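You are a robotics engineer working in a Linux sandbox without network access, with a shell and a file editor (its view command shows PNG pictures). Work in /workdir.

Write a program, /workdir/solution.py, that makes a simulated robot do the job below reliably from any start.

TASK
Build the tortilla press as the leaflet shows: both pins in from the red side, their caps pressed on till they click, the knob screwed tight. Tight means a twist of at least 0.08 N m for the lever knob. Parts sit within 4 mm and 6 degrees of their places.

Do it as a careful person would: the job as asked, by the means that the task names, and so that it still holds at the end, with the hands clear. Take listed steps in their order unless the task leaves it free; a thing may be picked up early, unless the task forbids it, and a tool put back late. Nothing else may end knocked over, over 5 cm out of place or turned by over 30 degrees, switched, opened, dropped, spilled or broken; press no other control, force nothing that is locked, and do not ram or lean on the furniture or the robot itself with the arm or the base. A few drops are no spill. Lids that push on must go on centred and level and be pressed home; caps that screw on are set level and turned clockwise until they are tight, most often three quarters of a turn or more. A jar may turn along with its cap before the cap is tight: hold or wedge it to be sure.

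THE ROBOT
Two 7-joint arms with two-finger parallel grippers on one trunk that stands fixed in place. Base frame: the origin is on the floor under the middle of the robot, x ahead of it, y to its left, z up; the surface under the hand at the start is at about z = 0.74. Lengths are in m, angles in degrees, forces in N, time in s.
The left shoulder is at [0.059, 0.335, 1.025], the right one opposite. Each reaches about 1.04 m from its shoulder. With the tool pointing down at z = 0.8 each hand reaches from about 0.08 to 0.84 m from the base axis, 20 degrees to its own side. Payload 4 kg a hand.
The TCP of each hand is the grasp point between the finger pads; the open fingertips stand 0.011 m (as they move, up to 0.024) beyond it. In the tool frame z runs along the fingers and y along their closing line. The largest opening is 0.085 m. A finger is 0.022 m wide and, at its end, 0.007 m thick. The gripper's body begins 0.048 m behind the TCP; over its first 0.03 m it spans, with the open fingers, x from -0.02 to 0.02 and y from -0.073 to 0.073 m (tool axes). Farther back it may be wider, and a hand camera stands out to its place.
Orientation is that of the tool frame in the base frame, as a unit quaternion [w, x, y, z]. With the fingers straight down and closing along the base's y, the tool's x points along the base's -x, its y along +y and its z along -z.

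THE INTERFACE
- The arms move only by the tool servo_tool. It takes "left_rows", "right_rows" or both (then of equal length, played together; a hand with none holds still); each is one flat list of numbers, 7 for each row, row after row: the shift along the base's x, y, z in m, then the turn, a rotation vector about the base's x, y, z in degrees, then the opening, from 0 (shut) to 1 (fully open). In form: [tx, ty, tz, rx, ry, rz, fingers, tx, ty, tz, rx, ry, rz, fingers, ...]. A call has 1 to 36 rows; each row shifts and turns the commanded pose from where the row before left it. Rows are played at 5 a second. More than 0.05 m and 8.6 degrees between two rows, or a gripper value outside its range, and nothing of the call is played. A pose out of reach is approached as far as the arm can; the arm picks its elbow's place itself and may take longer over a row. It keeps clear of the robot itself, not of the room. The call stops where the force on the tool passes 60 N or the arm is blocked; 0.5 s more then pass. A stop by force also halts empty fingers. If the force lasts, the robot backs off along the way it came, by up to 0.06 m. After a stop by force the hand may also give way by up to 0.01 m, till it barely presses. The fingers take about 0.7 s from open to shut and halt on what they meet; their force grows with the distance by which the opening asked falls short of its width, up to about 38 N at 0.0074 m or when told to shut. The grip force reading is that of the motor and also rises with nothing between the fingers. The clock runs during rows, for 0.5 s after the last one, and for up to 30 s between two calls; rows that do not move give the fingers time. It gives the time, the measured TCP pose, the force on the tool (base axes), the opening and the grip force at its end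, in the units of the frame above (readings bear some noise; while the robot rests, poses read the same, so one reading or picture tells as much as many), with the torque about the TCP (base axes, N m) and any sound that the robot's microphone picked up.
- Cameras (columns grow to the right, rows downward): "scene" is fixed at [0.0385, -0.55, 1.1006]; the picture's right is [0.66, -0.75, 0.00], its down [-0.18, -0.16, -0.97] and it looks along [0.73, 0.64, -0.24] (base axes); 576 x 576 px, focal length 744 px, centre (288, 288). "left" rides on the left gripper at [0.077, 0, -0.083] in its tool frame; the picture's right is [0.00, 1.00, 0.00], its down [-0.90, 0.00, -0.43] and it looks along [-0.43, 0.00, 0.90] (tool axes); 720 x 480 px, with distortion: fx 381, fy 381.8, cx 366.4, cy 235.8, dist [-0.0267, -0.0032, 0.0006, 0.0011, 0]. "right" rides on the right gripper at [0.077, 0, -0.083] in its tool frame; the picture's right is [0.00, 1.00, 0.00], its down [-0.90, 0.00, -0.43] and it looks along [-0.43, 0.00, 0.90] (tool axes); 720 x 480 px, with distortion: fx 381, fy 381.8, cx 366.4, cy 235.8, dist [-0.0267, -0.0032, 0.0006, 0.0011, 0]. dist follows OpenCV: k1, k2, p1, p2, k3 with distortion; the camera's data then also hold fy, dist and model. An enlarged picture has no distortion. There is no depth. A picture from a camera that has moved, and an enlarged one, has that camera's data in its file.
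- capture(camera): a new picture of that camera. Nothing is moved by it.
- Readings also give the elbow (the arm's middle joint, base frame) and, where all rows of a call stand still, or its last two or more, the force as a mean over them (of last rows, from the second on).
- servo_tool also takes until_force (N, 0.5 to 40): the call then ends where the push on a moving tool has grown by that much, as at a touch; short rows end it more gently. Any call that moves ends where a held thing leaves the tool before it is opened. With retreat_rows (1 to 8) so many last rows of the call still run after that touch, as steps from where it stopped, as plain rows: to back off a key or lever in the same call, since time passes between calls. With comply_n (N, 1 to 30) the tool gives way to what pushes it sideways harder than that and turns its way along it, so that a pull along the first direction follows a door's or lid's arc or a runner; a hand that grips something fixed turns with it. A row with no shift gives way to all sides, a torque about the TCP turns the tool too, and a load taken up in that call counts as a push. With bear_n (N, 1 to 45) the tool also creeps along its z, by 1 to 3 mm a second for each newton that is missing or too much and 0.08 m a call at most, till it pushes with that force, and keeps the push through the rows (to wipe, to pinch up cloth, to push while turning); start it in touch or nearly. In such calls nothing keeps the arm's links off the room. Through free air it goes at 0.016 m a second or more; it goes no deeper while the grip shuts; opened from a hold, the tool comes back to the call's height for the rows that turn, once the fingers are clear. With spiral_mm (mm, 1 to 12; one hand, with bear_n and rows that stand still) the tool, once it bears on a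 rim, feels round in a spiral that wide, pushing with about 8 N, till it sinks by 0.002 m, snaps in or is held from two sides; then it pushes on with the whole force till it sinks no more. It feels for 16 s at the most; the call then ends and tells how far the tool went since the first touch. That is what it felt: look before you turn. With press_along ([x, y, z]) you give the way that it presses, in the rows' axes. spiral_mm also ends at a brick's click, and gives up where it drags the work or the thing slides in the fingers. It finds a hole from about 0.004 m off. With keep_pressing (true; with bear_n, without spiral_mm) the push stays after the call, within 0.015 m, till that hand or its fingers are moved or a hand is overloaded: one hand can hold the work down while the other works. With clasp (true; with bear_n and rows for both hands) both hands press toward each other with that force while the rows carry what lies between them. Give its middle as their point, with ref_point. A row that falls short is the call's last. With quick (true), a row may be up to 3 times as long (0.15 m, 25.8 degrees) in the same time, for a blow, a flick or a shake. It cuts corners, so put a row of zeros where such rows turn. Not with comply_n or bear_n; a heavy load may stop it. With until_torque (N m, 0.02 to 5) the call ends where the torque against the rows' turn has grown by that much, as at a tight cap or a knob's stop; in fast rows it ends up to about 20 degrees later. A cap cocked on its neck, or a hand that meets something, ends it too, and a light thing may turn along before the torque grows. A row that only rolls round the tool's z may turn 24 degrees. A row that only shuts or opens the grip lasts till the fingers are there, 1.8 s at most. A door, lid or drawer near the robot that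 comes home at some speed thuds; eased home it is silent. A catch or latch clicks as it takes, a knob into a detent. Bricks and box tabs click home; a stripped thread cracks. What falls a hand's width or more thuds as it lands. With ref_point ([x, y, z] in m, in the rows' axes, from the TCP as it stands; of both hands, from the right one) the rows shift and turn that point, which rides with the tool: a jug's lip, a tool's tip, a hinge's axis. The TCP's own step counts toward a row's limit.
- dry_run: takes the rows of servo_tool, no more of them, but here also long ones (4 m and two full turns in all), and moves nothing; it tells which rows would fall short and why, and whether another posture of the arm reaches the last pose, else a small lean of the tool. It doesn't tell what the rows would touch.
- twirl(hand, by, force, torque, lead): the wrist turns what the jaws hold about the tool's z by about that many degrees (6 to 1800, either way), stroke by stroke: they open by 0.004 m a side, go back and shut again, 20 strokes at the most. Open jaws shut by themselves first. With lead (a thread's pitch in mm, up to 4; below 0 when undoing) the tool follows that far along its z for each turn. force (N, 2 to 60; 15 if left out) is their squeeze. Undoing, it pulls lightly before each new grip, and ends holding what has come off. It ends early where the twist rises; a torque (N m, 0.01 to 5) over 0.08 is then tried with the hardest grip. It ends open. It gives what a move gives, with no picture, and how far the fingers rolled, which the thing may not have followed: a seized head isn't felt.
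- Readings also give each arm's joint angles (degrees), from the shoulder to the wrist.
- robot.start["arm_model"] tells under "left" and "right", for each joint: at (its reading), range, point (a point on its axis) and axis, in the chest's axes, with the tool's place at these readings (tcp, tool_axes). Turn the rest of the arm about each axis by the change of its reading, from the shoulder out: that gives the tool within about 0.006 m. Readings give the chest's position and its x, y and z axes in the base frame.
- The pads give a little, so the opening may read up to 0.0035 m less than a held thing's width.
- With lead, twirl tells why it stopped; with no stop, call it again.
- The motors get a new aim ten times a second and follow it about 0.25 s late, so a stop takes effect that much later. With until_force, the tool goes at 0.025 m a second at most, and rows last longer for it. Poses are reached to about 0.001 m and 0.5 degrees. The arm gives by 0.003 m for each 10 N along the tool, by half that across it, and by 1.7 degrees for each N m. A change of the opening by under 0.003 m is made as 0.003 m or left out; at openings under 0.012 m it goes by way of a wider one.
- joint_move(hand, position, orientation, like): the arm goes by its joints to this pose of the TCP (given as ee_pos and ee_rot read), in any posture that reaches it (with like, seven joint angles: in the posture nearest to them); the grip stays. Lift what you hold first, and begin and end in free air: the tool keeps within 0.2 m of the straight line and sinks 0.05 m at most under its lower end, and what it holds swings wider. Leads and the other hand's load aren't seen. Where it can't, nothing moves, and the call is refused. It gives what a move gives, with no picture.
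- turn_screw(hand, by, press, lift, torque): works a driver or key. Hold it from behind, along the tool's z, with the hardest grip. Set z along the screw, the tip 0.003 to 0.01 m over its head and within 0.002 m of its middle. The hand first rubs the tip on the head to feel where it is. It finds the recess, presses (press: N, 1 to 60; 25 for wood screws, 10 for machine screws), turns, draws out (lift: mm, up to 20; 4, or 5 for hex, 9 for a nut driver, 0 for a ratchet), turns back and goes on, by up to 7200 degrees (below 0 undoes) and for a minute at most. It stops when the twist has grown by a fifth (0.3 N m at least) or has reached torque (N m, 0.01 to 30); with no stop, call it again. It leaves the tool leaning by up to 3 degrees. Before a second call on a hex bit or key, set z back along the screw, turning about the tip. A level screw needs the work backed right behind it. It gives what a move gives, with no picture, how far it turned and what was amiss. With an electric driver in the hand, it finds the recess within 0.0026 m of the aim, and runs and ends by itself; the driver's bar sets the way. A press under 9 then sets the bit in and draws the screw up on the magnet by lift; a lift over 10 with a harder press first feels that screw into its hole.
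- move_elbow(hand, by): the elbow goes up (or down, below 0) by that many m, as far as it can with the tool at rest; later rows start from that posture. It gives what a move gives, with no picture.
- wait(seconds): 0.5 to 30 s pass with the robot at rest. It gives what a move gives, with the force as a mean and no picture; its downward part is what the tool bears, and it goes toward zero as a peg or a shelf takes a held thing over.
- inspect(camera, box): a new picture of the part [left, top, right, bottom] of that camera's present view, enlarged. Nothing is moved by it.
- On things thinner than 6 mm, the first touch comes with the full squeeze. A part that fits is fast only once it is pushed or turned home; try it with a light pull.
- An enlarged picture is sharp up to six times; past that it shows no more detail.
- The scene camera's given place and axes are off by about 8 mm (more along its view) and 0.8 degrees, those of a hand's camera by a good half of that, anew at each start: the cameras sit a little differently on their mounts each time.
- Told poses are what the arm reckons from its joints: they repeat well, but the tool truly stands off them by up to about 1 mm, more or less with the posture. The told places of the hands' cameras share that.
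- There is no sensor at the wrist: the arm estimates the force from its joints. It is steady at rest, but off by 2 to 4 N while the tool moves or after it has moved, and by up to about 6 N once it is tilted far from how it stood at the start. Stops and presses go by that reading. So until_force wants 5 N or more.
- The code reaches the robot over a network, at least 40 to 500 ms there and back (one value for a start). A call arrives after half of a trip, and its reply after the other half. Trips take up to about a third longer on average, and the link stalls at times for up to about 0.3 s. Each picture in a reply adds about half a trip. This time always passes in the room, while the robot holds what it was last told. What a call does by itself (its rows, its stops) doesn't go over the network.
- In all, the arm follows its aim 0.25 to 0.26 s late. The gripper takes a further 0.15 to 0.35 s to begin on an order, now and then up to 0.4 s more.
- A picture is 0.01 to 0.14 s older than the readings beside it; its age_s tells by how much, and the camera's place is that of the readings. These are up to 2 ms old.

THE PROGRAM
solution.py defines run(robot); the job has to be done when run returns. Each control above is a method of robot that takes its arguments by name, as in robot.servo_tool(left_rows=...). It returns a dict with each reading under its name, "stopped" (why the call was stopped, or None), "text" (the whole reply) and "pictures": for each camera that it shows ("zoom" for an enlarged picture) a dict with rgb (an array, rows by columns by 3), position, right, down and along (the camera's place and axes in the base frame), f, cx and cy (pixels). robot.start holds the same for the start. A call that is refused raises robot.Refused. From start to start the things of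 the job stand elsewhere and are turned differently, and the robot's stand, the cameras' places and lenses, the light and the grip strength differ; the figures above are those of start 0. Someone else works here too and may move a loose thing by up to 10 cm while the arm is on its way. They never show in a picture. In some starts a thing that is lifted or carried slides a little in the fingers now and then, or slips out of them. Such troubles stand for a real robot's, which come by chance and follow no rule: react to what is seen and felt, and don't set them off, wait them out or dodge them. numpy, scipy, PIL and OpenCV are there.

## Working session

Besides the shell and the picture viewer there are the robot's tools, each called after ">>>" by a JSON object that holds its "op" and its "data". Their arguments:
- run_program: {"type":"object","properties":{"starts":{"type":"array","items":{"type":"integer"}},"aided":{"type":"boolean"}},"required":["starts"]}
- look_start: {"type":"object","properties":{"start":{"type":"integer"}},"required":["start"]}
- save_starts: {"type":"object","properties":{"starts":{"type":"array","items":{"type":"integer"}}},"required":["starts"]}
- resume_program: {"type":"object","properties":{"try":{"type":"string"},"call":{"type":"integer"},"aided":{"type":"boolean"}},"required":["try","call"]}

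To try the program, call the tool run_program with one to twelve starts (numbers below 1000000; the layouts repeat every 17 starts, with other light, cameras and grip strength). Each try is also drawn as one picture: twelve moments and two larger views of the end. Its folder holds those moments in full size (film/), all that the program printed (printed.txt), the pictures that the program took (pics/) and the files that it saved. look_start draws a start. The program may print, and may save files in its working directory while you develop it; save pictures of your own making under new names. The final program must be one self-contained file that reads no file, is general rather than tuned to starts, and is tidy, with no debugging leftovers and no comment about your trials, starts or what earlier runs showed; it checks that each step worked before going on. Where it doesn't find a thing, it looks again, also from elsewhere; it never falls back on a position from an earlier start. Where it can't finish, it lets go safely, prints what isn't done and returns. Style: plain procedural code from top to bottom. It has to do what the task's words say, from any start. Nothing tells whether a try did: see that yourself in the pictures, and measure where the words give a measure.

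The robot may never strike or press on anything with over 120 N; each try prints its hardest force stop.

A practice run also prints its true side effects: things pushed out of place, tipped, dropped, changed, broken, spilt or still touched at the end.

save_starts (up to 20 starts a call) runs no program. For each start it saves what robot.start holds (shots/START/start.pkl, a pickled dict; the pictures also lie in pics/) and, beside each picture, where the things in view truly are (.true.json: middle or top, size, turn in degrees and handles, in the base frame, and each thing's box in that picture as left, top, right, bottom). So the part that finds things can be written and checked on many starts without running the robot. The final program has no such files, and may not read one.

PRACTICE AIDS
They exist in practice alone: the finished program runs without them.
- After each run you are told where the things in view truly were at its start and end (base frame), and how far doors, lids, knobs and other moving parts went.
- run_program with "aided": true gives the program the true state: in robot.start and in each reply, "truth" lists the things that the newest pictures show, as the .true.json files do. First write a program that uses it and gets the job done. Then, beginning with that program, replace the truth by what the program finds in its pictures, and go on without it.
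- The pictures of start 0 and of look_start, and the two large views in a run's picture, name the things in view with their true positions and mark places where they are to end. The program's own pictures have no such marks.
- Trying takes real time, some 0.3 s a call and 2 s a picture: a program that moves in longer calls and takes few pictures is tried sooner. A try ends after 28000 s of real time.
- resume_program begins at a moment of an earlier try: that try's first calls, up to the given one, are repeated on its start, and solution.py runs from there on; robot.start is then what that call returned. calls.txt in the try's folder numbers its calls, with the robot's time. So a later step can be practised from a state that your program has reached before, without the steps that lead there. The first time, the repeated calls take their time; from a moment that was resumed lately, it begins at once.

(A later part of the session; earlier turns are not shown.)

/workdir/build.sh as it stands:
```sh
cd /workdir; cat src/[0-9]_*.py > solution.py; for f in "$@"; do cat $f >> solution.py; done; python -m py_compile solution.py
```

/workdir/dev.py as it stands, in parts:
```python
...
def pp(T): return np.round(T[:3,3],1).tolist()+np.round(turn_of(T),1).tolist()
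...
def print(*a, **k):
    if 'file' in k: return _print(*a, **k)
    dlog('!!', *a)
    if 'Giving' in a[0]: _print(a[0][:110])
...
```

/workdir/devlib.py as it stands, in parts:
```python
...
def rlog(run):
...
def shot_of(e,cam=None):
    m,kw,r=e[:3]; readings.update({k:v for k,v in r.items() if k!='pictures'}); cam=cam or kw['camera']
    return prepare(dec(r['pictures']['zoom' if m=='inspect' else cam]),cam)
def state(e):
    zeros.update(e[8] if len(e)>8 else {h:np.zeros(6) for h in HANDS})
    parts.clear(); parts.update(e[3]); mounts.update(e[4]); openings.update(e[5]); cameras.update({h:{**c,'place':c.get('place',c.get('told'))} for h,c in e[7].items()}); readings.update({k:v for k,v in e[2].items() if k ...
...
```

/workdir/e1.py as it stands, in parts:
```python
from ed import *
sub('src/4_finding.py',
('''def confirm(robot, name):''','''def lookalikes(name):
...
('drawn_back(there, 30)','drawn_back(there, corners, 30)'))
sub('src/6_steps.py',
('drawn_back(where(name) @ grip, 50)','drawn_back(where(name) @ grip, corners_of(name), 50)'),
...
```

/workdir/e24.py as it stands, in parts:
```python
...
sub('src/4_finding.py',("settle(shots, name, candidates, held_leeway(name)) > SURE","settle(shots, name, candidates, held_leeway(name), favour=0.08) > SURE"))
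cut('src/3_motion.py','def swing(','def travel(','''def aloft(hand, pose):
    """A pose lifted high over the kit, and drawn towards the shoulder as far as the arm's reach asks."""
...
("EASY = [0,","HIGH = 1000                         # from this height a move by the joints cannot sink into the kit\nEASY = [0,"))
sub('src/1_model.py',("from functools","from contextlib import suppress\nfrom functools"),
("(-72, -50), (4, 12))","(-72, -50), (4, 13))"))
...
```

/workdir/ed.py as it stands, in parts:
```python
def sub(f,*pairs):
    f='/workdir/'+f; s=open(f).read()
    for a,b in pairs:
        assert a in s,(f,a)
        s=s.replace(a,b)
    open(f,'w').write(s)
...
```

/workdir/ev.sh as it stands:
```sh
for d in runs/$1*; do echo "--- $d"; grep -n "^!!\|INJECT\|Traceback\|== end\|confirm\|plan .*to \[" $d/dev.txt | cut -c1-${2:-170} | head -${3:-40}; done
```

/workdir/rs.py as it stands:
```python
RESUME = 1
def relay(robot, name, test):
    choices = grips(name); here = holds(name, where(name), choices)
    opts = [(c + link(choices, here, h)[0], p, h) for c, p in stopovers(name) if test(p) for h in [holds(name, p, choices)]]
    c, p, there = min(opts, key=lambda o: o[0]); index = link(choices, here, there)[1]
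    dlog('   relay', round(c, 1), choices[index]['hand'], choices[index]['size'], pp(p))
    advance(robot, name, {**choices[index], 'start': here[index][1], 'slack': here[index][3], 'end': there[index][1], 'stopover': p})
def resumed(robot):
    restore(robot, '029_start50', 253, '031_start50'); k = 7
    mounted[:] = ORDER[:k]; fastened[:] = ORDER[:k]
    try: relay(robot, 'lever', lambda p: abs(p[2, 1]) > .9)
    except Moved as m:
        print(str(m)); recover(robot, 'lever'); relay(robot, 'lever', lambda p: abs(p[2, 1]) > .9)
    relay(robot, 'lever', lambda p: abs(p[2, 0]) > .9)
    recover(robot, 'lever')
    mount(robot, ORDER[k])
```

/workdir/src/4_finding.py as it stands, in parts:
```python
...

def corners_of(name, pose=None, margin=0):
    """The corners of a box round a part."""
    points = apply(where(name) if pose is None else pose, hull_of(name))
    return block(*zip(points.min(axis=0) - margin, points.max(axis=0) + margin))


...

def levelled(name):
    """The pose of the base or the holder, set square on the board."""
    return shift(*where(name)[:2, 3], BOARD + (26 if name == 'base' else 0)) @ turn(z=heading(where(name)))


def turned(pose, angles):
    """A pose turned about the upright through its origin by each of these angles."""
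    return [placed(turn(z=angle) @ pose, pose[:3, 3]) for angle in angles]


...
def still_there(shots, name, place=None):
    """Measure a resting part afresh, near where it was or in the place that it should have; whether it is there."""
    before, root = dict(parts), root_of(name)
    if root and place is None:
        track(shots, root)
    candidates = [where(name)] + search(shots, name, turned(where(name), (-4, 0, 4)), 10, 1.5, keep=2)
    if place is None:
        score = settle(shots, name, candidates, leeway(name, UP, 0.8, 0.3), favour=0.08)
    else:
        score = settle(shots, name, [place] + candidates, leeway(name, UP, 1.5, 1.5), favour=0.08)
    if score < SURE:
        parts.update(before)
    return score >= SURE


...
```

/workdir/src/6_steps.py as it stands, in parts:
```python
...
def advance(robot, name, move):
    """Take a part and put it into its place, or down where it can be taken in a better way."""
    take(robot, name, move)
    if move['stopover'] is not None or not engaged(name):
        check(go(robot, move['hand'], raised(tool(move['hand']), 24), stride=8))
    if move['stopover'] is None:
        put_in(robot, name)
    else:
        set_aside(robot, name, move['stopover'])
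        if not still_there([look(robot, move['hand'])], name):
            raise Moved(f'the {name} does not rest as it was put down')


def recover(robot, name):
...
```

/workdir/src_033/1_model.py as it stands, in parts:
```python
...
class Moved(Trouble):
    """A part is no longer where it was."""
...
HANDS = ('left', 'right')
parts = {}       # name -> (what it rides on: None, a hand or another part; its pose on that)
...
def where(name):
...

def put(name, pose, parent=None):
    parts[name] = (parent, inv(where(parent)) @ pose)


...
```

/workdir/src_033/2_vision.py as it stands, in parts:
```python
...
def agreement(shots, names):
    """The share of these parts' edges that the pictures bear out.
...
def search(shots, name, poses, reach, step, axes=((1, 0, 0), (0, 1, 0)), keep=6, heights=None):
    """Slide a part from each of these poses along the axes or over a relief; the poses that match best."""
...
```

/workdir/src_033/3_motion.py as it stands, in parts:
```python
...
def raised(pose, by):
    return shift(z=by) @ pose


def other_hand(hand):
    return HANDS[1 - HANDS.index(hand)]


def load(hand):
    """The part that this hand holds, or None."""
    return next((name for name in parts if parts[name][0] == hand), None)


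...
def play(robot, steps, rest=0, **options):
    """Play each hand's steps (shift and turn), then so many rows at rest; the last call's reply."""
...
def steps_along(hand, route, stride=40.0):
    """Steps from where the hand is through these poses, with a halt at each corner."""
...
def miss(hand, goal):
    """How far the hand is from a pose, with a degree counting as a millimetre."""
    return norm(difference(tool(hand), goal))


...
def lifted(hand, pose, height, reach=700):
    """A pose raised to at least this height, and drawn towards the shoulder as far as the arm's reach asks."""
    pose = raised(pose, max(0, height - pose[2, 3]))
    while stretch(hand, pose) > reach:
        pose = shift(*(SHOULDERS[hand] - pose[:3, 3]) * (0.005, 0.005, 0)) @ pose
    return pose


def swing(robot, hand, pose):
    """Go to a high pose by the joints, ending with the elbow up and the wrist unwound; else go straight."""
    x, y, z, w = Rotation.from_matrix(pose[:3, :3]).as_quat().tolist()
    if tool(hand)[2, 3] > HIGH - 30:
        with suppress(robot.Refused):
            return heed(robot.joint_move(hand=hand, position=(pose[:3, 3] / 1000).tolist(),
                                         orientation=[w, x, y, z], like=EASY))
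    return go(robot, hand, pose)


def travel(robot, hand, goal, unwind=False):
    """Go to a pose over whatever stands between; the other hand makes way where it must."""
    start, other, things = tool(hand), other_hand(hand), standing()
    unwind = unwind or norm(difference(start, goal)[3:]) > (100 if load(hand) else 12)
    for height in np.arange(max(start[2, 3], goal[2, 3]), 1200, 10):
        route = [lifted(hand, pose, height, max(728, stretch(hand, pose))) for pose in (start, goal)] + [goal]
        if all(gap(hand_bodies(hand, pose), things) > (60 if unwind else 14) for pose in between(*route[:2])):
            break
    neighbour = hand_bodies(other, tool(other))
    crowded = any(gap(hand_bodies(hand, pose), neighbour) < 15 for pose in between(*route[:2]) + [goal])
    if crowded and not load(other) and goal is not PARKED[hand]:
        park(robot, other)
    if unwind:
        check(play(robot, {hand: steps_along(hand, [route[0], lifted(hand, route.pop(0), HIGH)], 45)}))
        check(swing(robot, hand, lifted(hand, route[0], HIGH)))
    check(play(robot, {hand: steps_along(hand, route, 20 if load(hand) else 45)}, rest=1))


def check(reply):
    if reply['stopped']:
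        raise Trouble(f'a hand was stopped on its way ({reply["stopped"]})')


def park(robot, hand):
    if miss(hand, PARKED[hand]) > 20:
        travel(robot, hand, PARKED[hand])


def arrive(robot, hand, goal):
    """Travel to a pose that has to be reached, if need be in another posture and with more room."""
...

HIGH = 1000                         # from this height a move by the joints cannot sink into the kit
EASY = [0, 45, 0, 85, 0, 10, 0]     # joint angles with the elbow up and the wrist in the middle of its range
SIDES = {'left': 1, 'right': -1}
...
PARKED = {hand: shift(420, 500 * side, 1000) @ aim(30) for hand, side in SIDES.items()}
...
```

View /workdir/pics/m0.png

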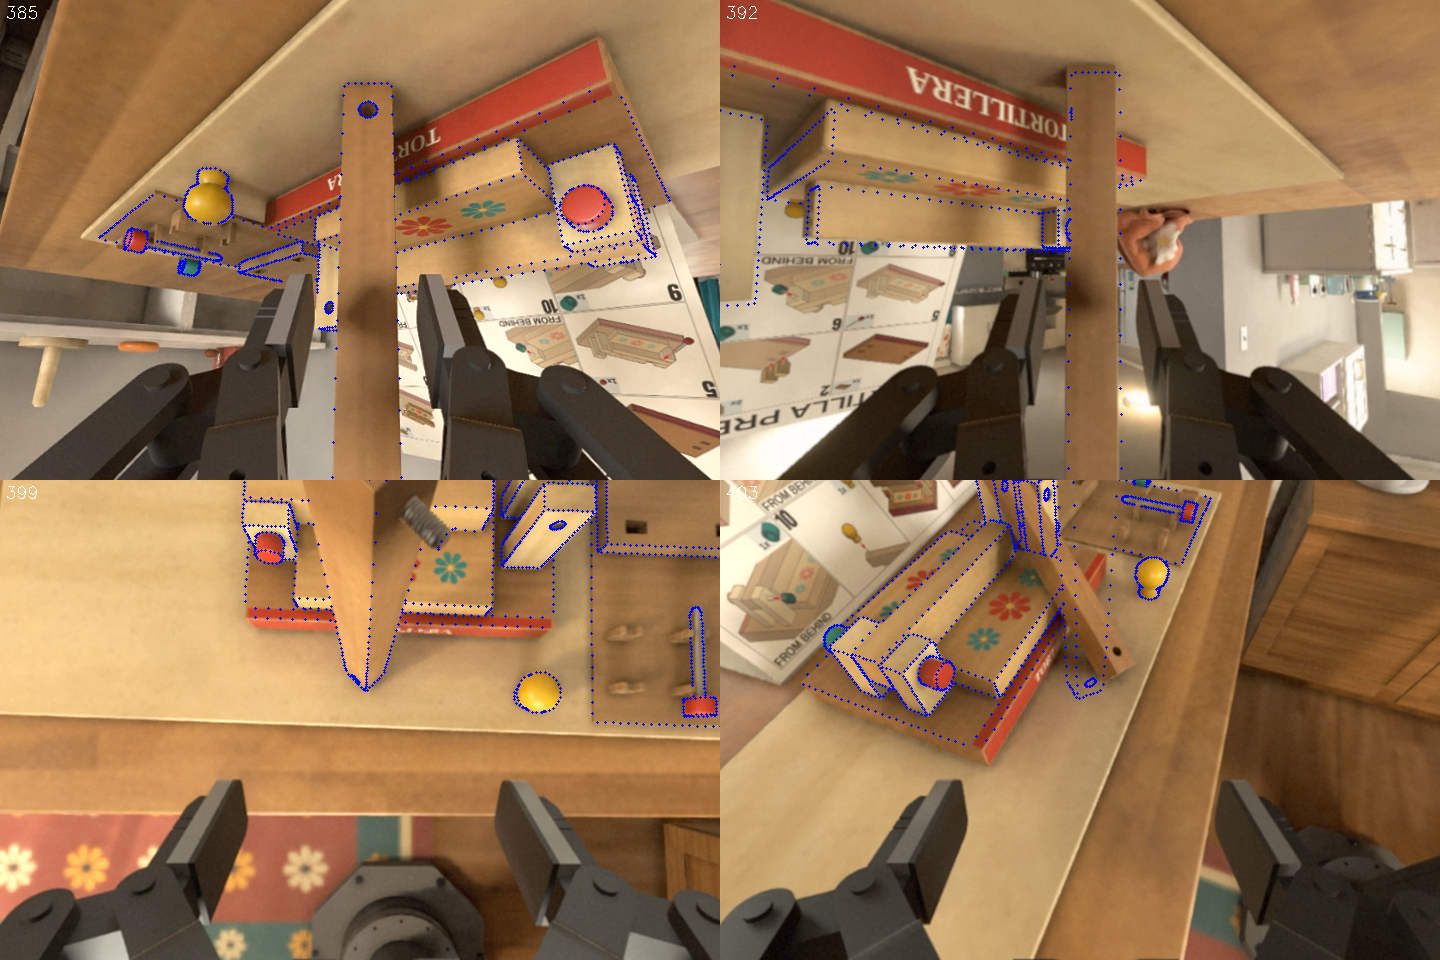

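```bash
cd /workdir && cat > e2.py <<'E'
from ed import *
sub('src/3_motion.py',
('''        check(play(robot, {hand: steps_along(hand, [route[0], lifted(hand, route.pop(0), HIGH)], 45)}))
        check(swing(robot, hand, lifted(hand, route[0], HIGH)))
''','''        check(play(robot, {hand: steps_along(hand, [route[0], lifted(hand, route.pop(0), headroom())], 45)}))
        check(swing(robot, hand, lifted(hand, route[0], headroom())))
'''),
('''def swing(robot, hand, pose):''','''def headroom():
    """The height from which a move by the joints cannot sink into the kit."""
    tops = [corners_of(name)[:, 2].max() for name in parts if name != 'board' and parts[name][0] not in HANDS]
    return max([880] + tops) + 120


def swing(robot, hand, pose):'''),
('HIGH - 30','headroom() - 30'),
('''HIGH = 1000                         # from this height a move by the joints cannot sink into the kit
''',''),
('''def park(robot, hand):
    if miss(hand, PARKED[hand]) > 20:
        travel(robot, hand, PARKED[hand])
''','''def park(robot, hand):
    """Send a hand out of the way; where the other arm holds it back, that one goes first."""
    for side in (hand, other_hand(hand), hand):
        if miss(hand, PARKED[hand]) > 20 and (side == hand or not load(side)):
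            travel(robot, side, PARKED[side])
'''))
s=open('src/4_finding.py').read()
i=s.index('def corners_of'); j=s.index('def levelled')
moved=s[i:j]; open('src/4_finding.py','w').write(s[:i]+s[j:])
sub('src/1_model.py',('def put(name, pose, parent=None):',moved+'def put(name, pose, parent=None):'))
sub('src/4_finding.py',
('''    candidates = [where(name)] + search(shots, name, turned(where(name), (-4, 0, 4)), 10, 1.5, keep=2)
''','''    candidates = [raised(where(name), by) for by in (0, -2, 2)]
    candidates += search(shots, name, turned(where(name), (-4, 0, 4)), 10, 1.5, keep=2)
'''))
sub('src/6_steps.py',
('''            raise Moved(f'the {name} does not rest as it was put down')
''','''            raise Moved(f'the {name} does not rest as it was put down')
        park(robot, move['hand'])
'''))
E
python e2.py; grep -n "HIGH" src/*.py dev.py; cat > t_l3.py <<'E'
from devlib import *
L=rlog('035_start50'); by={e[6]:e for e in L}
state(by[392]); s=shot_of(by[392]); print(pp(where('lever')),headroom())
print(still_there([s],'lever'),pp(where('lever')),agreement([s],['lever']))
E
python t_l3.py
```

```text
[612.6, 96.1, 879.5, 85.1, -35.2, -35.4] 1129.8976257653778
True [614.5, 96.1, 877.5, 85.3, -34.5, -34.6] 0.9
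```

```bash
cd /workdir && python - <<'E'
from ed import *
sub('src/3_motion.py',("for height in np.arange(max(start[2, 3], goal[2, 3]), 1200, 10):","for height in max(start[2, 3], goal[2, 3]) + np.arange(0, 420, 10):"))
E
sh build.sh dev.py rs.py
```

```text
(no output)
```

>>> {"op": "resume_program", "data": {"try": "029_start50", "call": 253}}

```text
start 50: the program ran to its end; ended at 884 s after 166 calls; force stops 0; side effects: none; picture: runs/036_start50/film.png
truly, at the start (base frame, m): press base middle [0.719, 0.059, 0.761], turned -92.0 degrees; short press post middle [0.783, -0.143, 0.785], turned -92.0 degrees; short press post middle [0.728, -0.141, 0.785], turned -92.0 degrees; tall press post middle [0.78, -0.223, 0.8], turned -92.0 degrees; tall press post middle [0.725, -0.221, 0.8], turned -92.0 degrees; press plate middle [0.741, 0.315, 0.772], turned -92.0 degrees; press lever middle [0.605, 0.274, 0.766], turned -92.0 degrees; hinge pin middle [0.613, -0.129, 0.77], turned -92.0 degrees; hinge pin middle [0.612, -0.184, 0.77], turned -92.0 degrees; pin cap middle [0.648, -0.25, 0.768], turned -92.0 degrees; pin cap middle [0.583, -0.248, 0.768], turned -92.0 degrees; lever knob middle [0.585, -0.052, 0.766], turned -92.0 degrees; parts holder middle [0.681, -0.19, 0.76], turned -92.0 degrees; press kit board middle [0.689, 0.06, 0.744], turned -92.0 degrees
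truly, at the end (base frame, m): press base middle [0.719, 0.059, 0.761], turned -92.0 degrees; short press post middle [0.742, 0.157, 0.789], turned -92.0 degrees; short press post middle [0.701, 0.158, 0.789], turned -92.0 degrees; tall press post middle [0.737, -0.039, 0.804], turned -91.0 degrees; tall press post middle [0.695, -0.038, 0.804], turned -91.0 degrees; press plate middle [0.719, 0.081, 0.798], turned -92.0 degrees; press lever middle [0.719, 0.076, 0.84], turned -91.0 degrees; hinge pin middle [0.721, 0.158, 0.807], turned -92.0 degrees; hinge pin middle [0.612, -0.184, 0.77], turned -92.0 degrees; pin cap middle [0.648, -0.25, 0.768], turned -92.0 degrees; pin cap middle [0.761, 0.156, 0.807], turned -92.0 degrees; lever knob middle [0.585, -0.052, 0.766], turned -92.0 degrees; press kit board middle [0.689, 0.06, 0.744], turned -92.0 degrees; parts holder middle [0.681, -0.19, 0.76], turned -92.0 degrees; press leaflet middle [0.955, -0.031, 0.873], turned -88.0 degrees
```

```bash
cd /workdir && grep -v "^  \[\|settle base\|settle holder" runs/036_start50/dev.txt | cut -c1-170
```

```text
   relay 18.9 left 22 [612.0, 95.7, 878.4, 84.9, -35.2, -35.2]
    settle lever 0.52 at [600.0, 271.3, 747.8, 0.0, 0.0, -2.2]
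!! the lever is not where it was
    settle lever 0.37 at [720.9, 76.8, 820.0, 2.0, 7.6, 0.1]
    settle lever 0.89 at [596.3, 175.5, 747.4, 0.2, 1.1, -2.0]
    settle lever 0.94 at [596.2, 175.1, 747.4, 0.1, 1.1, -2.0]
    settle lever 0.93 at [596.4, 175.1, 747.4, 0.0, 0.2, -2.0]
    confirm lever True at [596.4, 175.1, 747.4, 0.0, 0.2, -2.0] zaxis [ 0. -0.  1.]
   relay 19.2 left 22 [612.0, 95.7, 878.4, 84.9, -35.2, -35.2]
    settle lever 0.92 at [596.7, 174.3, 747.3, 0.1, 0.2, -1.9]
    feel left 1.1
    settle lever 0.9 at [596.7, 174.3, 747.3, 0.1, 0.2, -2.0]
    settle lever 0.83 inhand [-48.5, -0.4, 8.1, -110.5, 111.7, -28.6]
    feel left 0.9
    settle lever 0.88 at [610.6, 95.6, 878.0, 84.8, -35.4, -35.6]
   relay 16.7 right 24 [618.3, 262.2, 759.0, -100.8, 41.8, 100.8]
    settle lever 0.94 at [613.4, 97.6, 878.1, 84.7, -36.1, -36.2]
    feel left 0.6
    settle lever 0.93 at [613.4, 97.7, 878.3, 84.8, -35.9, -36.0]
  REFUSED joint_move it found no way there; nothing moved
    settle lever 0.93 inhand [-36.4, 11.9, -12.2, 42.0, -100.4, 101.1]
    feel left 0.8
    settle lever 0.94 at [618.4, 262.9, 758.7, -100.8, 42.0, 100.9]
    settle lever 0.9 at [618.8, 262.4, 758.2, -99.0, 41.3, 102.0]
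    settle lever 0.9 at [618.8, 262.5, 758.1, -99.2, 41.1, 101.8]
    hunt lever 18 0 5 cpu 23
    settle lever 0.9 at [618.8, 262.5, 758.1, -99.2, 41.1, 101.8]
    settle lever 0.9 at [618.8, 262.5, 758.1, -99.2, 41.1, 101.8]
    settle lever 0.9 at [618.8, 262.5, 758.6, -100.5, 41.8, 100.9]
    confirm lever True at [618.8, 262.5, 758.6, -100.5, 41.8, 100.9] zaxis [-0.7   0.71  0.  ]
== mount lever after call 368
    plan lever right 24 pick [634.3, 294.7, 774.9] z [ 0.5   0.5  -0.71] to [612.0, 95.7, 878.4, 84.9, -35.2, -35.2] z [ 0.5  -0.5  -0.71]
    settle lever 0.92 at [618.0, 263.2, 758.6, -100.6, 41.7, 100.9]
    feel left 1.0
    settle lever 0.93 at [618.0, 263.3, 758.6, -100.6, 41.8, 100.9]
  REFUSED joint_move it found no way there; nothing moved
    settle lever 0.93 inhand [0.3, 0.3, 0.2, -0.2, 0.0, -0.9]
    feel left 2.1
    settle lever 0.94 at [611.5, 95.7, 879.4, 85.1, -35.0, -35.2]
    is_done lever False
    plan lever left 22 pick [595.6, 80.0, 835.4] z [ 0.61  0.62 -0.5 ] to PLACE z [-0.02 -0.5  -0.87]
    settle lever 0.91 at [608.5, 90.2, 879.2, 84.5, -37.2, -37.2]
    feel left 1.3
    settle lever 0.77 at [608.7, 90.6, 878.9, 84.7, -36.5, -36.5]
    settle lever 0.87 inhand [0.4, 0.5, -3.8, -0.2, 0.2, -0.3]
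    joint lever inhand [1.0, -0.5, -5.4, 0.0, 0.7, -0.3] base [719.9, 57.7, 774.4, -0.0, -0.0, -1.8]
    settle lever 0.92 inhand [1.3, -0.5, -5.0, -0.0, 0.9, -0.4]
    joint lever inhand [1.3, -0.7, -5.2, 0.0, 0.9, -0.4] base [720.2, 57.4, 774.4, -0.0, -0.0, -2.0]
    feel left 0.8
    feel left 1.3
    settle lever 0.95 off [-0.3, 0.0, 0.3, 0.2, 0.8, 0.3]
    is_done lever True
== end 417 cpu 36
```

```bash
cd /workdir && sh build.sh dev.py && awk 'length>120{print FILENAME": "FNR}' src/*.py; cp -r src src_037
```

```text
(no output)
```

>>> {"op": "run_program", "data": {"starts": [55,56,57,58,59,60,61,62,63,64,65,66]}}

```text
start 55: the program ran to its end; ended at 1094 s after 457 calls; force stops 0; side effects: none; picture: runs/037_start55/film.png
truly, at the start (base frame, m): press base middle [0.71, 0.07, 0.761], turned -90.0 degrees; short press post middle [0.78, -0.13, 0.785], turned -90.0 degrees; short press post middle [0.725, -0.13, 0.785], turned -90.0 degrees; tall press post middle [0.78, -0.21, 0.8], turned -90.0 degrees; tall press post middle [0.725, -0.21, 0.8], turned -90.0 degrees; press plate middle [0.725, 0.326, 0.772], turned -90.0 degrees; press lever middle [0.59, 0.282, 0.766], turned -90.0 degrees; hinge pin middle [0.61, -0.121, 0.77], turned -90.0 degrees; hinge pin middle [0.61, -0.176, 0.77], turned -90.0 degrees; pin cap middle [0.649, -0.241, 0.768], turned -90.0 degrees; pin cap middle [0.584, -0.241, 0.768], turned -90.0 degrees; lever knob middle [0.58, -0.045, 0.766], turned -90.0 degrees; press kit board middle [0.68, 0.07, 0.744], turned -90.0 degrees; parts holder middle [0.68, -0.18, 0.76], turned -90.0 degrees
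truly, at the end (base frame, m): press base middle [0.71, 0.07, 0.761], turned -90.0 degrees; short press post middle [0.731, 0.168, 0.789], turned -90.0 degrees; short press post middle [0.689, 0.168, 0.789], turned -90.0 degrees; tall press post middle [0.731, -0.028, 0.804], turned -90.0 degrees; tall press post middle [0.689, -0.028, 0.804], turned -90.0 degrees; press plate middle [0.71, 0.092, 0.798], turned -90.0 degrees; press lever middle [0.711, 0.086, 0.84], turned -90.0 degrees; hinge pin middle [0.709, 0.169, 0.807], turned -90.0 degrees; hinge pin middle [0.71, -0.028, 0.833], turned -90.0 degrees; pin cap middle [0.75, -0.028, 0.833], turned -90.0 degrees; pin cap middle [0.749, 0.168, 0.807], turned -90.0 degrees; lever knob middle [0.711, 0.201, 0.864], turned -90.0 degrees

start 56: the program ran to its end; ended at 1136 s after 492 calls; force stops 0; side effects: none; picture: runs/037_start56/film.png
truly, at the start (base frame, m): press base middle [0.712, 0.034, 0.761], turned -90.0 degrees; short press post middle [0.782, -0.166, 0.785], turned -90.0 degrees; short press post middle [0.727, -0.166, 0.785], turned -90.0 degrees; tall press post middle [0.782, -0.246, 0.8], turned -90.0 degrees; tall press post middle [0.727, -0.246, 0.8], turned -90.0 degrees; press plate middle [0.727, 0.291, 0.772], turned -90.0 degrees; press lever middle [0.592, 0.246, 0.766], turned -90.0 degrees; hinge pin middle [0.613, -0.157, 0.77], turned -90.0 degrees; hinge pin middle [0.613, -0.212, 0.77], turned -90.0 degrees; pin cap middle [0.651, -0.277, 0.768], turned -90.0 degrees; pin cap middle [0.586, -0.277, 0.768], turned -90.0 degrees; lever knob middle [0.582, -0.081, 0.766], turned -90.0 degrees; press kit board middle [0.682, 0.034, 0.744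], turned -90.0 degrees; parts holder middle [0.682, -0.216, 0.76], turned -90.0 degrees
truly, at the end (base frame, m): press base middle [0.712, 0.034, 0.761], turned -90.0 degrees; short press post middle [0.733, 0.132, 0.789], turned -91.0 degrees; short press post middle [0.691, 0.133, 0.789], turned -90.0 degrees; tall press post middle [0.733, -0.064, 0.804], turned -90.0 degrees; tall press post middle [0.691, -0.064, 0.804], turned -90.0 degrees; press plate middle [0.712, 0.056, 0.798], turned -90.0 degrees; press lever middle [0.713, 0.051, 0.84], turned -90.0 degrees; hinge pin middle [0.712, 0.132, 0.807], turned -91.0 degrees; hinge pin middle [0.711, -0.064, 0.833], turned -90.0 degrees; pin cap middle [0.751, -0.064, 0.833], turned -90.0 degrees; pin cap middle [0.752, 0.132, 0.807], turned -91.0 degrees; lever knob middle [0.714, 0.165, 0.864], turned -90.0 degrees

start 57: the program ran to its end; ended at 944 s after 453 calls; force stops 0; side effects: none; picture: runs/037_start57/film.png
truly, at the start (base frame, m): press base middle [0.71, 0.07, 0.761], turned -90.0 degrees; short press post middle [0.78, -0.13, 0.785], turned -90.0 degrees; short press post middle [0.725, -0.13, 0.785], turned -90.0 degrees; tall press post middle [0.78, -0.21, 0.8], turned -90.0 degrees; tall press post middle [0.725, -0.21, 0.8], turned -90.0 degrees; press plate middle [0.725, 0.326, 0.772], turned -90.0 degrees; press lever middle [0.59, 0.282, 0.766], turned -90.0 degrees; hinge pin middle [0.61, -0.121, 0.77], turned -90.0 degrees; hinge pin middle [0.61, -0.176, 0.77], turned -90.0 degrees; pin cap middle [0.649, -0.241, 0.768], turned -90.0 degrees; pin cap middle [0.584, -0.241, 0.768], turned -90.0 degrees; lever knob middle [0.58,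 -0.045, 0.766], turned -90.0 degrees; parts holder middle [0.68, -0.18, 0.76], turned -90.0 degrees; press kit board middle [0.68, 0.07, 0.744], turned -90.0 degrees
truly, at the end (base frame, m): press base middle [0.71, 0.07, 0.761], turned -90.0 degrees; short press post middle [0.731, 0.168, 0.789], turned -90.0 degrees; short press post middle [0.689, 0.168, 0.789], turned -90.0 degrees; tall press post middle [0.731, -0.028, 0.804], turned -90.0 degrees; tall press post middle [0.689, -0.028, 0.804], turned -90.0 degrees; press plate middle [0.71, 0.092, 0.798], turned -90.0 degrees; press lever middle [0.71, 0.086, 0.84], turned -90.0 degrees; hinge pin middle [0.71, 0.168, 0.807], turned -90.0 degrees; hinge pin middle [0.709, -0.028, 0.833], turned -90.0 degrees; pin cap middle [0.749, -0.028, 0.833], turned -90.0 degrees; pin cap middle [0.75, 0.167, 0.807], turned -90.0 degrees; lever knob middle [0.711, 0.2, 0.864], turned -90.0 degrees

start 58: the program ran to its end; ended at 966 s after 459 calls; force stops 0; side effects: none; picture: runs/037_start58/film.png
truly, at the start (base frame, m): press base middle [0.71, 0.07, 0.761], turned -90.0 degrees; short press post middle [0.78, -0.13, 0.785], turned -90.0 degrees; short press post middle [0.725, -0.13, 0.785], turned -90.0 degrees; tall press post middle [0.78, -0.21, 0.8], turned -90.0 degrees; tall press post middle [0.725, -0.21, 0.8], turned -90.0 degrees; press plate middle [0.725, 0.326, 0.772], turned -90.0 degrees; press lever middle [0.59, 0.282, 0.766], turned -90.0 degrees; hinge pin middle [0.61, -0.121, 0.77], turned -90.0 degrees; hinge pin middle [0.61, -0.176, 0.77], turned -90.0 degrees; pin cap middle [0.649, -0.241, 0.768], turned -90.0 degrees; pin cap middle [0.584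, -0.241, 0.768], turned -90.0 degrees; lever knob middle [0.58, -0.045, 0.766], turned -90.0 degrees; press kit board middle [0.68, 0.07, 0.744], turned -90.0 degrees; parts holder middle [0.68, -0.18, 0.76], turned -90.0 degrees
truly, at the end (base frame, m): press base middle [0.71, 0.07, 0.761], turned -90.0 degrees; short press post middle [0.731, 0.168, 0.789], turned -90.0 degrees; short press post middle [0.689, 0.168, 0.789], turned -90.0 degrees; tall press post middle [0.731, -0.028, 0.804], turned -90.0 degrees; tall press post middle [0.689, -0.028, 0.804], turned -90.0 degrees; press plate middle [0.711, 0.092, 0.798], turned -90.0 degrees; press lever middle [0.711, 0.086, 0.84], turned -90.0 degrees; hinge pin middle [0.711, 0.169, 0.807], turned -90.0 degrees; hinge pin middle [0.709, -0.028, 0.833], turned -90.0 degrees; pin cap middle [0.749, -0.029, 0.833], turned -90.0 degrees; pin cap middle [0.751, 0.168, 0.807], turned -90.0 degrees; lever knob middle [0.712, 0.201, 0.864], turned -89.0 degrees
truly, parts that move: teal mailer right front ear turns from 90 (shut) to 0 (open) degrees: -0 at the start, -0 to -0 on the way, -0 at the end

start 59: the program ran to its end; ended at 1054 s after 455 calls; force stops 0; side effects: none; picture: runs/037_start59/film.png
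truly, at the start (base frame, m): press base middle [0.711, 0.047, 0.761], turned -90.0 degrees; short press post middle [0.781, -0.153, 0.785], turned -90.0 degrees; short press post middle [0.726, -0.153, 0.785], turned -90.0 degrees; tall press post middle [0.782, -0.233, 0.8], turned -90.0 degrees; tall press post middle [0.727, -0.233, 0.8], turned -90.0 degrees; press plate middle [0.726, 0.304, 0.772], turned -90.0 degrees; press lever middle [0.591, 0.259, 0.766], turned -90.0 degrees; hinge pin middle [0.612, -0.144, 0.77], turned -90.0 degrees; hinge pin middle [0.612, -0.199, 0.77], turned -90.0 degrees; pin cap middle [0.651, -0.264, 0.768], turned -90.0 degrees; pin cap middle [0.586, -0.264, 0.768], turned -90.0 degrees; lever knob middle [0.581, -0.068, 0.766], turned -90.0 degrees; parts holder middle [0.682, -0.203, 0.76], turned -90.0 degrees; press kit board middle [0.681, 0.047, 0.744], turned -90.0 degrees
truly, at the end (base frame, m): press base middle [0.711, 0.047, 0.761], turned -90.0 degrees; short press post middle [0.732, 0.145, 0.789], turned -90.0 degrees; short press post middle [0.69, 0.145, 0.789], turned -90.0 degrees; tall press post middle [0.732, -0.051, 0.804], turned -90.0 degrees; tall press post middle [0.69, -0.051, 0.804], turned -90.0 degrees; press plate middle [0.711, 0.069, 0.798], turned -90.0 degrees; press lever middle [0.711, 0.063, 0.84], turned -90.0 degrees; hinge pin middle [0.71, 0.145, 0.807], turned -89.0 degrees; hinge pin middle [0.711, -0.051, 0.833], turned -91.0 degrees; pin cap middle [0.751, -0.051, 0.833], turned -91.0 degrees; pin cap middle [0.75, 0.146, 0.807], turned -89.0 degrees; lever knob middle [0.712, 0.178, 0.864], turned -91.0 degrees

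start 60: the program ran to its end; ended at 970 s after 454 calls; force stops 0; side effects: none; picture: runs/037_start60/film.png
truly, at the start (base frame, m): press base middle [0.71, 0.07, 0.761], turned -90.0 degrees; short press post middle [0.78, -0.13, 0.785], turned -90.0 degrees; short press post middle [0.725, -0.13, 0.785], turned -90.0 degrees; tall press post middle [0.78, -0.21, 0.8], turned -90.0 degrees; tall press post middle [0.725, -0.21, 0.8], turned -90.0 degrees; press plate middle [0.725, 0.326, 0.772], turned -90.0 degrees; press lever middle [0.59, 0.282, 0.766], turned -90.0 degrees; hinge pin middle [0.61, -0.121, 0.77], turned -90.0 degrees; hinge pin middle [0.61, -0.176, 0.77], turned -90.0 degrees; pin cap middle [0.649, -0.241, 0.768], turned -90.0 degrees; pin cap middle [0.584, -0.241, 0.768], turned -90.0 degrees; lever knob middle [0.58, -0.045, 0.766], turned -90.0 degrees; press kit board middle [0.68, 0.07, 0.744], turned -90.0 degrees; parts holder middle [0.68, -0.18, 0.76], turned -90.0 degrees
truly, at the end (base frame, m): press base middle [0.71, 0.07, 0.761], turned -90.0 degrees; short press post middle [0.731, 0.168, 0.789], turned -90.0 degrees; short press post middle [0.689, 0.168, 0.789], turned -91.0 degrees; tall press post middle [0.731, -0.028, 0.804], turned -90.0 degrees; tall press post middle [0.689, -0.028, 0.804], turned -91.0 degrees; press plate middle [0.71, 0.091, 0.798], turned -90.0 degrees; press lever middle [0.711, 0.087, 0.84], turned -90.0 degrees; hinge pin middle [0.709, 0.168, 0.807], turned -91.0 degrees; hinge pin middle [0.71, -0.028, 0.833], turned -90.0 degrees; pin cap middle [0.75, -0.028, 0.833], turned -90.0 degrees; pin cap middle [0.749, 0.168, 0.807], turned -91.0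 degrees; lever knob middle [0.711, 0.201, 0.864], turned -79.0 degrees

start 61: the program ran to its end; ended at 1089 s after 447 calls; force stops 0; side effects: none; picture: runs/037_start61/film.png
truly, at the start (base frame, m): press base middle [0.713, 0.054, 0.761], turned -91.0 degrees; short press post middle [0.781, -0.147, 0.785], turned -91.0 degrees; short press post middle [0.726, -0.146, 0.785], turned -91.0 degrees; tall press post middle [0.78, -0.227, 0.8], turned -91.0 degrees; tall press post middle [0.725, -0.226, 0.8], turned -91.0 degrees; press plate middle [0.73, 0.31, 0.772], turned -91.0 degrees; press lever middle [0.595, 0.267, 0.766], turned -91.0 degrees; hinge pin middle [0.612, -0.136, 0.77], turned -91.0 degrees; hinge pin middle [0.611, -0.191, 0.77], turned -91.0 degrees; pin cap middle [0.649, -0.256, 0.768], turned -91.0 degrees; pin cap middle [0.584, -0.256, 0.768], turned -91.0 degrees; lever knob middle [0.582, -0.06, 0.766], turned -91.0 degrees; parts holder middle [0.681, -0.196, 0.76], turned -91.0 degrees; press kit board middle [0.683, 0.054, 0.744], turned -91.0 degrees
truly, at the end (base frame, m): press base middle [0.713, 0.054, 0.761], turned -91.0 degrees; short press post middle [0.735, 0.151, 0.789], turned -91.0 degrees; short press post middle [0.693, 0.152, 0.789], turned -91.0 degrees; tall press post middle [0.733, -0.045, 0.804], turned -91.0 degrees; tall press post middle [0.691, -0.044, 0.804], turned -91.0 degrees; press plate middle [0.713, 0.075, 0.798], turned -91.0 degrees; press lever middle [0.713, 0.07, 0.84], turned -90.0 degrees; hinge pin middle [0.713, 0.152, 0.807], turned -91.0 degrees; hinge pin middle [0.711, -0.044, 0.833], turned -91.0 degrees; pin cap middle [0.751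, -0.044, 0.833], turned -91.0 degrees; pin cap middle [0.753, 0.151, 0.807], turned -91.0 degrees; lever knob middle [0.713, 0.185, 0.864], turned -79.0 degrees

start 62: the program ran to its end; ended at 1018 s after 453 calls; force stops 0; side effects: none; picture: runs/037_start62/film.png
truly, at the start (base frame, m): press base middle [0.71, 0.07, 0.761], turned -90.0 degrees; short press post middle [0.78, -0.13, 0.785], turned -90.0 degrees; short press post middle [0.725, -0.13, 0.785], turned -90.0 degrees; tall press post middle [0.78, -0.21, 0.8], turned -90.0 degrees; tall press post middle [0.725, -0.21, 0.8], turned -90.0 degrees; press plate middle [0.725, 0.326, 0.772], turned -90.0 degrees; press lever middle [0.59, 0.282, 0.766], turned -90.0 degrees; hinge pin middle [0.61, -0.121, 0.77], turned -90.0 degrees; hinge pin middle [0.61, -0.176, 0.77], turned -90.0 degrees; pin cap middle [0.649, -0.241, 0.768], turned -90.0 degrees; pin cap middle [0.584, -0.241, 0.768], turned -90.0 degrees; lever knob middle [0.58, -0.045, 0.766], turned -90.0 degrees; parts holder middle [0.68, -0.18, 0.76], turned -90.0 degrees; press kit board middle [0.68, 0.07, 0.744], turned -90.0 degrees
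truly, at the end (base frame, m): press base middle [0.71, 0.07, 0.761], turned -90.0 degrees; short press post middle [0.731, 0.168, 0.789], turned -90.0 degrees; short press post middle [0.689, 0.168, 0.789], turned -91.0 degrees; tall press post middle [0.731, -0.028, 0.804], turned -90.0 degrees; tall press post middle [0.689, -0.028, 0.804], turned -90.0 degrees; press plate middle [0.71, 0.092, 0.798], turned -90.0 degrees; press lever middle [0.71, 0.086, 0.84], turned -90.0 degrees; hinge pin middle [0.709, 0.168, 0.807], turned -90.0 degrees; hinge pin middle [0.71, -0.028, 0.833], turned -90.0 degrees; pin cap middle [0.75, -0.028, 0.833], turned -90.0 degrees; pin cap middle [0.749, 0.168, 0.807], turned -90.0 degrees; lever knob middle [0.71, 0.201, 0.864], turned -77.0 degrees

start 63: the program ran to its end; ended at 1031 s after 456 calls; force stops 0; side effects: none; picture: runs/037_start63/film.png
truly, at the start (base frame, m): press base middle [0.71, 0.07, 0.761], turned -90.0 degrees; short press post middle [0.78, -0.13, 0.785], turned -90.0 degrees; short press post middle [0.725, -0.13, 0.785], turned -90.0 degrees; tall press post middle [0.78, -0.21, 0.8], turned -90.0 degrees; tall press post middle [0.725, -0.21, 0.8], turned -90.0 degrees; press plate middle [0.725, 0.326, 0.772], turned -90.0 degrees; press lever middle [0.59, 0.282, 0.766], turned -90.0 degrees; hinge pin middle [0.61, -0.121, 0.77], turned -90.0 degrees; hinge pin middle [0.61, -0.176, 0.77], turned -90.0 degrees; pin cap middle [0.649, -0.241, 0.768], turned -90.0 degrees; pin cap middle [0.584, -0.241, 0.768], turned -90.0 degrees; lever knob middle [0.58, -0.045, 0.766], turned -90.0 degrees; parts holder middle [0.68, -0.18, 0.76], turned -90.0 degrees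; press kit board middle [0.68, 0.07, 0.744], turned -90.0 degrees
truly, at the end (base frame, m): press base middle [0.71, 0.07, 0.761], turned -90.0 degrees; short press post middle [0.731, 0.168, 0.789], turned -90.0 degrees; short press post middle [0.689, 0.168, 0.789], turned -91.0 degrees; tall press post middle [0.731, -0.028, 0.804], turned -90.0 degrees; tall press post middle [0.689, -0.028, 0.804], turned -90.0 degrees; press plate middle [0.711, 0.091, 0.798], turned -90.0 degrees; press lever middle [0.71, 0.086, 0.84], turned -90.0 degrees; hinge pin middle [0.71, 0.168, 0.807], turned -91.0 degrees; hinge pin middle [0.71, -0.028, 0.833], turned -90.0 degrees; pin cap middle [0.75, -0.028, 0.833], turned -90.0 degrees; pin cap middle [0.75, 0.167, 0.807], turned -91.0 degrees; lever knob middle [0.711, 0.201, 0.864], turned -90.0 degrees

start 64: the program ran to its end; ended at 1116 s after 459 calls; force stops 0; side effects: none; picture: runs/037_start64/film.png
truly, at the start (base frame, m): press base middle [0.71, 0.07, 0.761], turned -90.0 degrees; short press post middle [0.78, -0.13, 0.785], turned -90.0 degrees; short press post middle [0.725, -0.13, 0.785], turned -90.0 degrees; tall press post middle [0.78, -0.21, 0.8], turned -90.0 degrees; tall press post middle [0.725, -0.21, 0.8], turned -90.0 degrees; press plate middle [0.725, 0.326, 0.772], turned -90.0 degrees; press lever middle [0.59, 0.282, 0.766], turned -90.0 degrees; hinge pin middle [0.61, -0.121, 0.77], turned -90.0 degrees; hinge pin middle [0.61, -0.176, 0.77], turned -90.0 degrees; pin cap middle [0.649, -0.241, 0.768], turned -90.0 degrees; pin cap middle [0.584, -0.241, 0.768], turned -90.0 degrees; lever knob middle [0.58, -0.045, 0.766], turned -90.0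 degrees; parts holder middle [0.68, -0.18, 0.76], turned -90.0 degrees; press kit board middle [0.68, 0.07, 0.744], turned -90.0 degrees
truly, at the end (base frame, m): press base middle [0.71, 0.07, 0.761], turned -90.0 degrees; short press post middle [0.731, 0.168, 0.789], turned -91.0 degrees; short press post middle [0.689, 0.168, 0.789], turned -91.0 degrees; tall press post middle [0.731, -0.028, 0.804], turned -90.0 degrees; tall press post middle [0.689, -0.028, 0.804], turned -90.0 degrees; press plate middle [0.71, 0.091, 0.798], turned -90.0 degrees; press lever middle [0.712, 0.086, 0.84], turned -90.0 degrees; hinge pin middle [0.71, 0.168, 0.807], turned -91.0 degrees; hinge pin middle [0.71, -0.029, 0.833], turned -90.0 degrees; pin cap middle [0.75, -0.028, 0.833], turned -90.0 degrees; pin cap middle [0.75, 0.167, 0.807], turned -91.0 degrees; lever knob middle [0.712, 0.201, 0.864], turned -80.0 degrees

start 65: the program ran to its end; ended at 1129 s after 461 calls; force stops 0; side effects: none; picture: runs/037_start65/film.png
truly, at the start (base frame, m): press base middle [0.71, 0.07, 0.761], turned -90.0 degrees; short press post middle [0.78, -0.13, 0.785], turned -90.0 degrees; short press post middle [0.725, -0.13, 0.785], turned -90.0 degrees; tall press post middle [0.78, -0.21, 0.8], turned -90.0 degrees; tall press post middle [0.725, -0.21, 0.8], turned -90.0 degrees; press plate middle [0.725, 0.326, 0.772], turned -90.0 degrees; press lever middle [0.59, 0.282, 0.766], turned -90.0 degrees; hinge pin middle [0.61, -0.121, 0.77], turned -90.0 degrees; hinge pin middle [0.61, -0.176, 0.77], turned -90.0 degrees; pin cap middle [0.649, -0.241, 0.768], turned -90.0 degrees; pin cap middle [0.584, -0.241, 0.768], turned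 -90.0 degrees; lever knob middle [0.58, -0.045, 0.766], turned -90.0 degrees; parts holder middle [0.68, -0.18, 0.76], turned -90.0 degrees; press kit board middle [0.68, 0.07, 0.744], turned -90.0 degrees
truly, at the end (base frame, m): press base middle [0.71, 0.07, 0.761], turned -90.0 degrees; short press post middle [0.731, 0.168, 0.789], turned -90.0 degrees; short press post middle [0.689, 0.168, 0.789], turned -90.0 degrees; tall press post middle [0.731, -0.028, 0.804], turned -90.0 degrees; tall press post middle [0.689, -0.028, 0.804], turned -90.0 degrees; press plate middle [0.71, 0.091, 0.798], turned -91.0 degrees; press lever middle [0.712, 0.087, 0.84], turned -90.0 degrees; hinge pin middle [0.71, 0.168, 0.807], turned -90.0 degrees; hinge pin middle [0.71, -0.028, 0.833], turned -90.0 degrees; pin cap middle [0.75, -0.028, 0.833], turned -90.0 degrees; pin cap middle [0.75, 0.167, 0.807], turned -90.0 degrees; lever knob middle [0.712, 0.201, 0.864], turned -91.0 degrees

start 66: the program ran to its end; ended at 937 s after 448 calls; force stops 0; side effects: none; picture: runs/037_start66/film.png
truly, at the start (base frame, m): press base middle [0.71, 0.07, 0.761], turned -90.0 degrees; short press post middle [0.78, -0.13, 0.785], turned -90.0 degrees; short press post middle [0.725, -0.13, 0.785], turned -90.0 degrees; tall press post middle [0.78, -0.21, 0.8], turned -90.0 degrees; tall press post middle [0.725, -0.21, 0.8], turned -90.0 degrees; press plate middle [0.725, 0.326, 0.772], turned -90.0 degrees; press lever middle [0.59, 0.282, 0.766], turned -90.0 degrees; hinge pin middle [0.61, -0.121, 0.77], turned -90.0 degrees; hinge pin middle [0.61, -0.176, 0.77], turned -90.0 degrees; pin cap middle [0.649, -0.241, 0.768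], turned -90.0 degrees; pin cap middle [0.584, -0.241, 0.768], turned -90.0 degrees; lever knob middle [0.58, -0.045, 0.766], turned -90.0 degrees; parts holder middle [0.68, -0.18, 0.76], turned -90.0 degrees; press kit board middle [0.68, 0.07, 0.744], turned -90.0 degrees
truly, at the end (base frame, m): press base middle [0.71, 0.07, 0.761], turned -90.0 degrees; short press post middle [0.731, 0.168, 0.789], turned -91.0 degrees; short press post middle [0.689, 0.168, 0.789], turned -90.0 degrees; tall press post middle [0.732, -0.028, 0.804], turned -90.0 degrees; tall press post middle [0.689, -0.028, 0.804], turned -90.0 degrees; press plate middle [0.71, 0.09, 0.798], turned -90.0 degrees; press lever middle [0.712, 0.086, 0.84], turned -90.0 degrees; hinge pin middle [0.709, 0.167, 0.807], turned -91.0 degrees; hinge pin middle [0.711, -0.029, 0.833], turned -90.0 degrees; pin cap middle [0.751, -0.029, 0.834], turned -90.0 degrees; pin cap middle [0.749, 0.167, 0.807], turned -91.0 degrees; lever knob middle [0.712, 0.201, 0.864], turned -78.0 degrees
```

```bash
cd /workdir; sh ev.sh 037 150 8; for d in runs/037_*; do echo $d $(grep -c "snap\|click" $d/dev.txt) $(grep -c "twist at the wrist" $d/dev.txt) $(grep "askew" $d/dev.txt | awk '{print $2,$3}' | tr '\n' ' '); done
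```

```text
--- runs/037_start55
728:== end 457 cpu 57
--- runs/037_start56
432:!! Starting afresh, as the lever slipped out of the left hand.
478:    confirm lever True at [594.4, 241.6, 747.5, 0.0, 0.3, -0.7] zaxis [ 0. -0.  1.]
775:== end 492 cpu 65
--- runs/037_start57
716:== end 453 cpu 53
--- runs/037_start58
743:== end 459 cpu 69
--- runs/037_start59
719:== end 455 cpu 61
--- runs/037_start60
720:== end 454 cpu 60
--- runs/037_start61
716:== end 447 cpu 61
--- runs/037_start62
719:== end 452 cpu 59
--- runs/037_start63
726:== end 456 cpu 65
--- runs/037_start64
731:== end 459 cpu 60
--- runs/037_start65
739:== end 460 cpu 63
--- runs/037_start66
716:== end 448 cpu 64
runs/037_start55 2 2 plate 1.1 lever 4.6 lever 1.6
runs/037_start56 2 2 plate 1.4 lever 5.6 lever 2.2
runs/037_start57 2 2 plate 1.4 lever 4.4 lever 1.2
runs/037_start58 2 2 plate 1.0 lever 4.9 lever 1.3
runs/037_start59 2 2 plate 1.4 lever 5.8 lever 1.4
runs/037_start60 2 2 plate 1.1 lever 6.9 lever 1.3
runs/037_start61 2 2 plate 1.3 lever 6.9 lever 1.7
runs/037_start62 2 2 plate 1.8 lever 5.2 lever 0.6
runs/037_start63 2 2 plate 0.5 lever 4.4 lever 0.9
runs/037_start64 2 2 plate 1.8 lever 8.2 lever 2.2
runs/037_start65 2 2 plate 1.7 lever 5.7 lever 1.6
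runs/037_start66 2 2 plate 1.4 lever 8.1 lever 1.8
```

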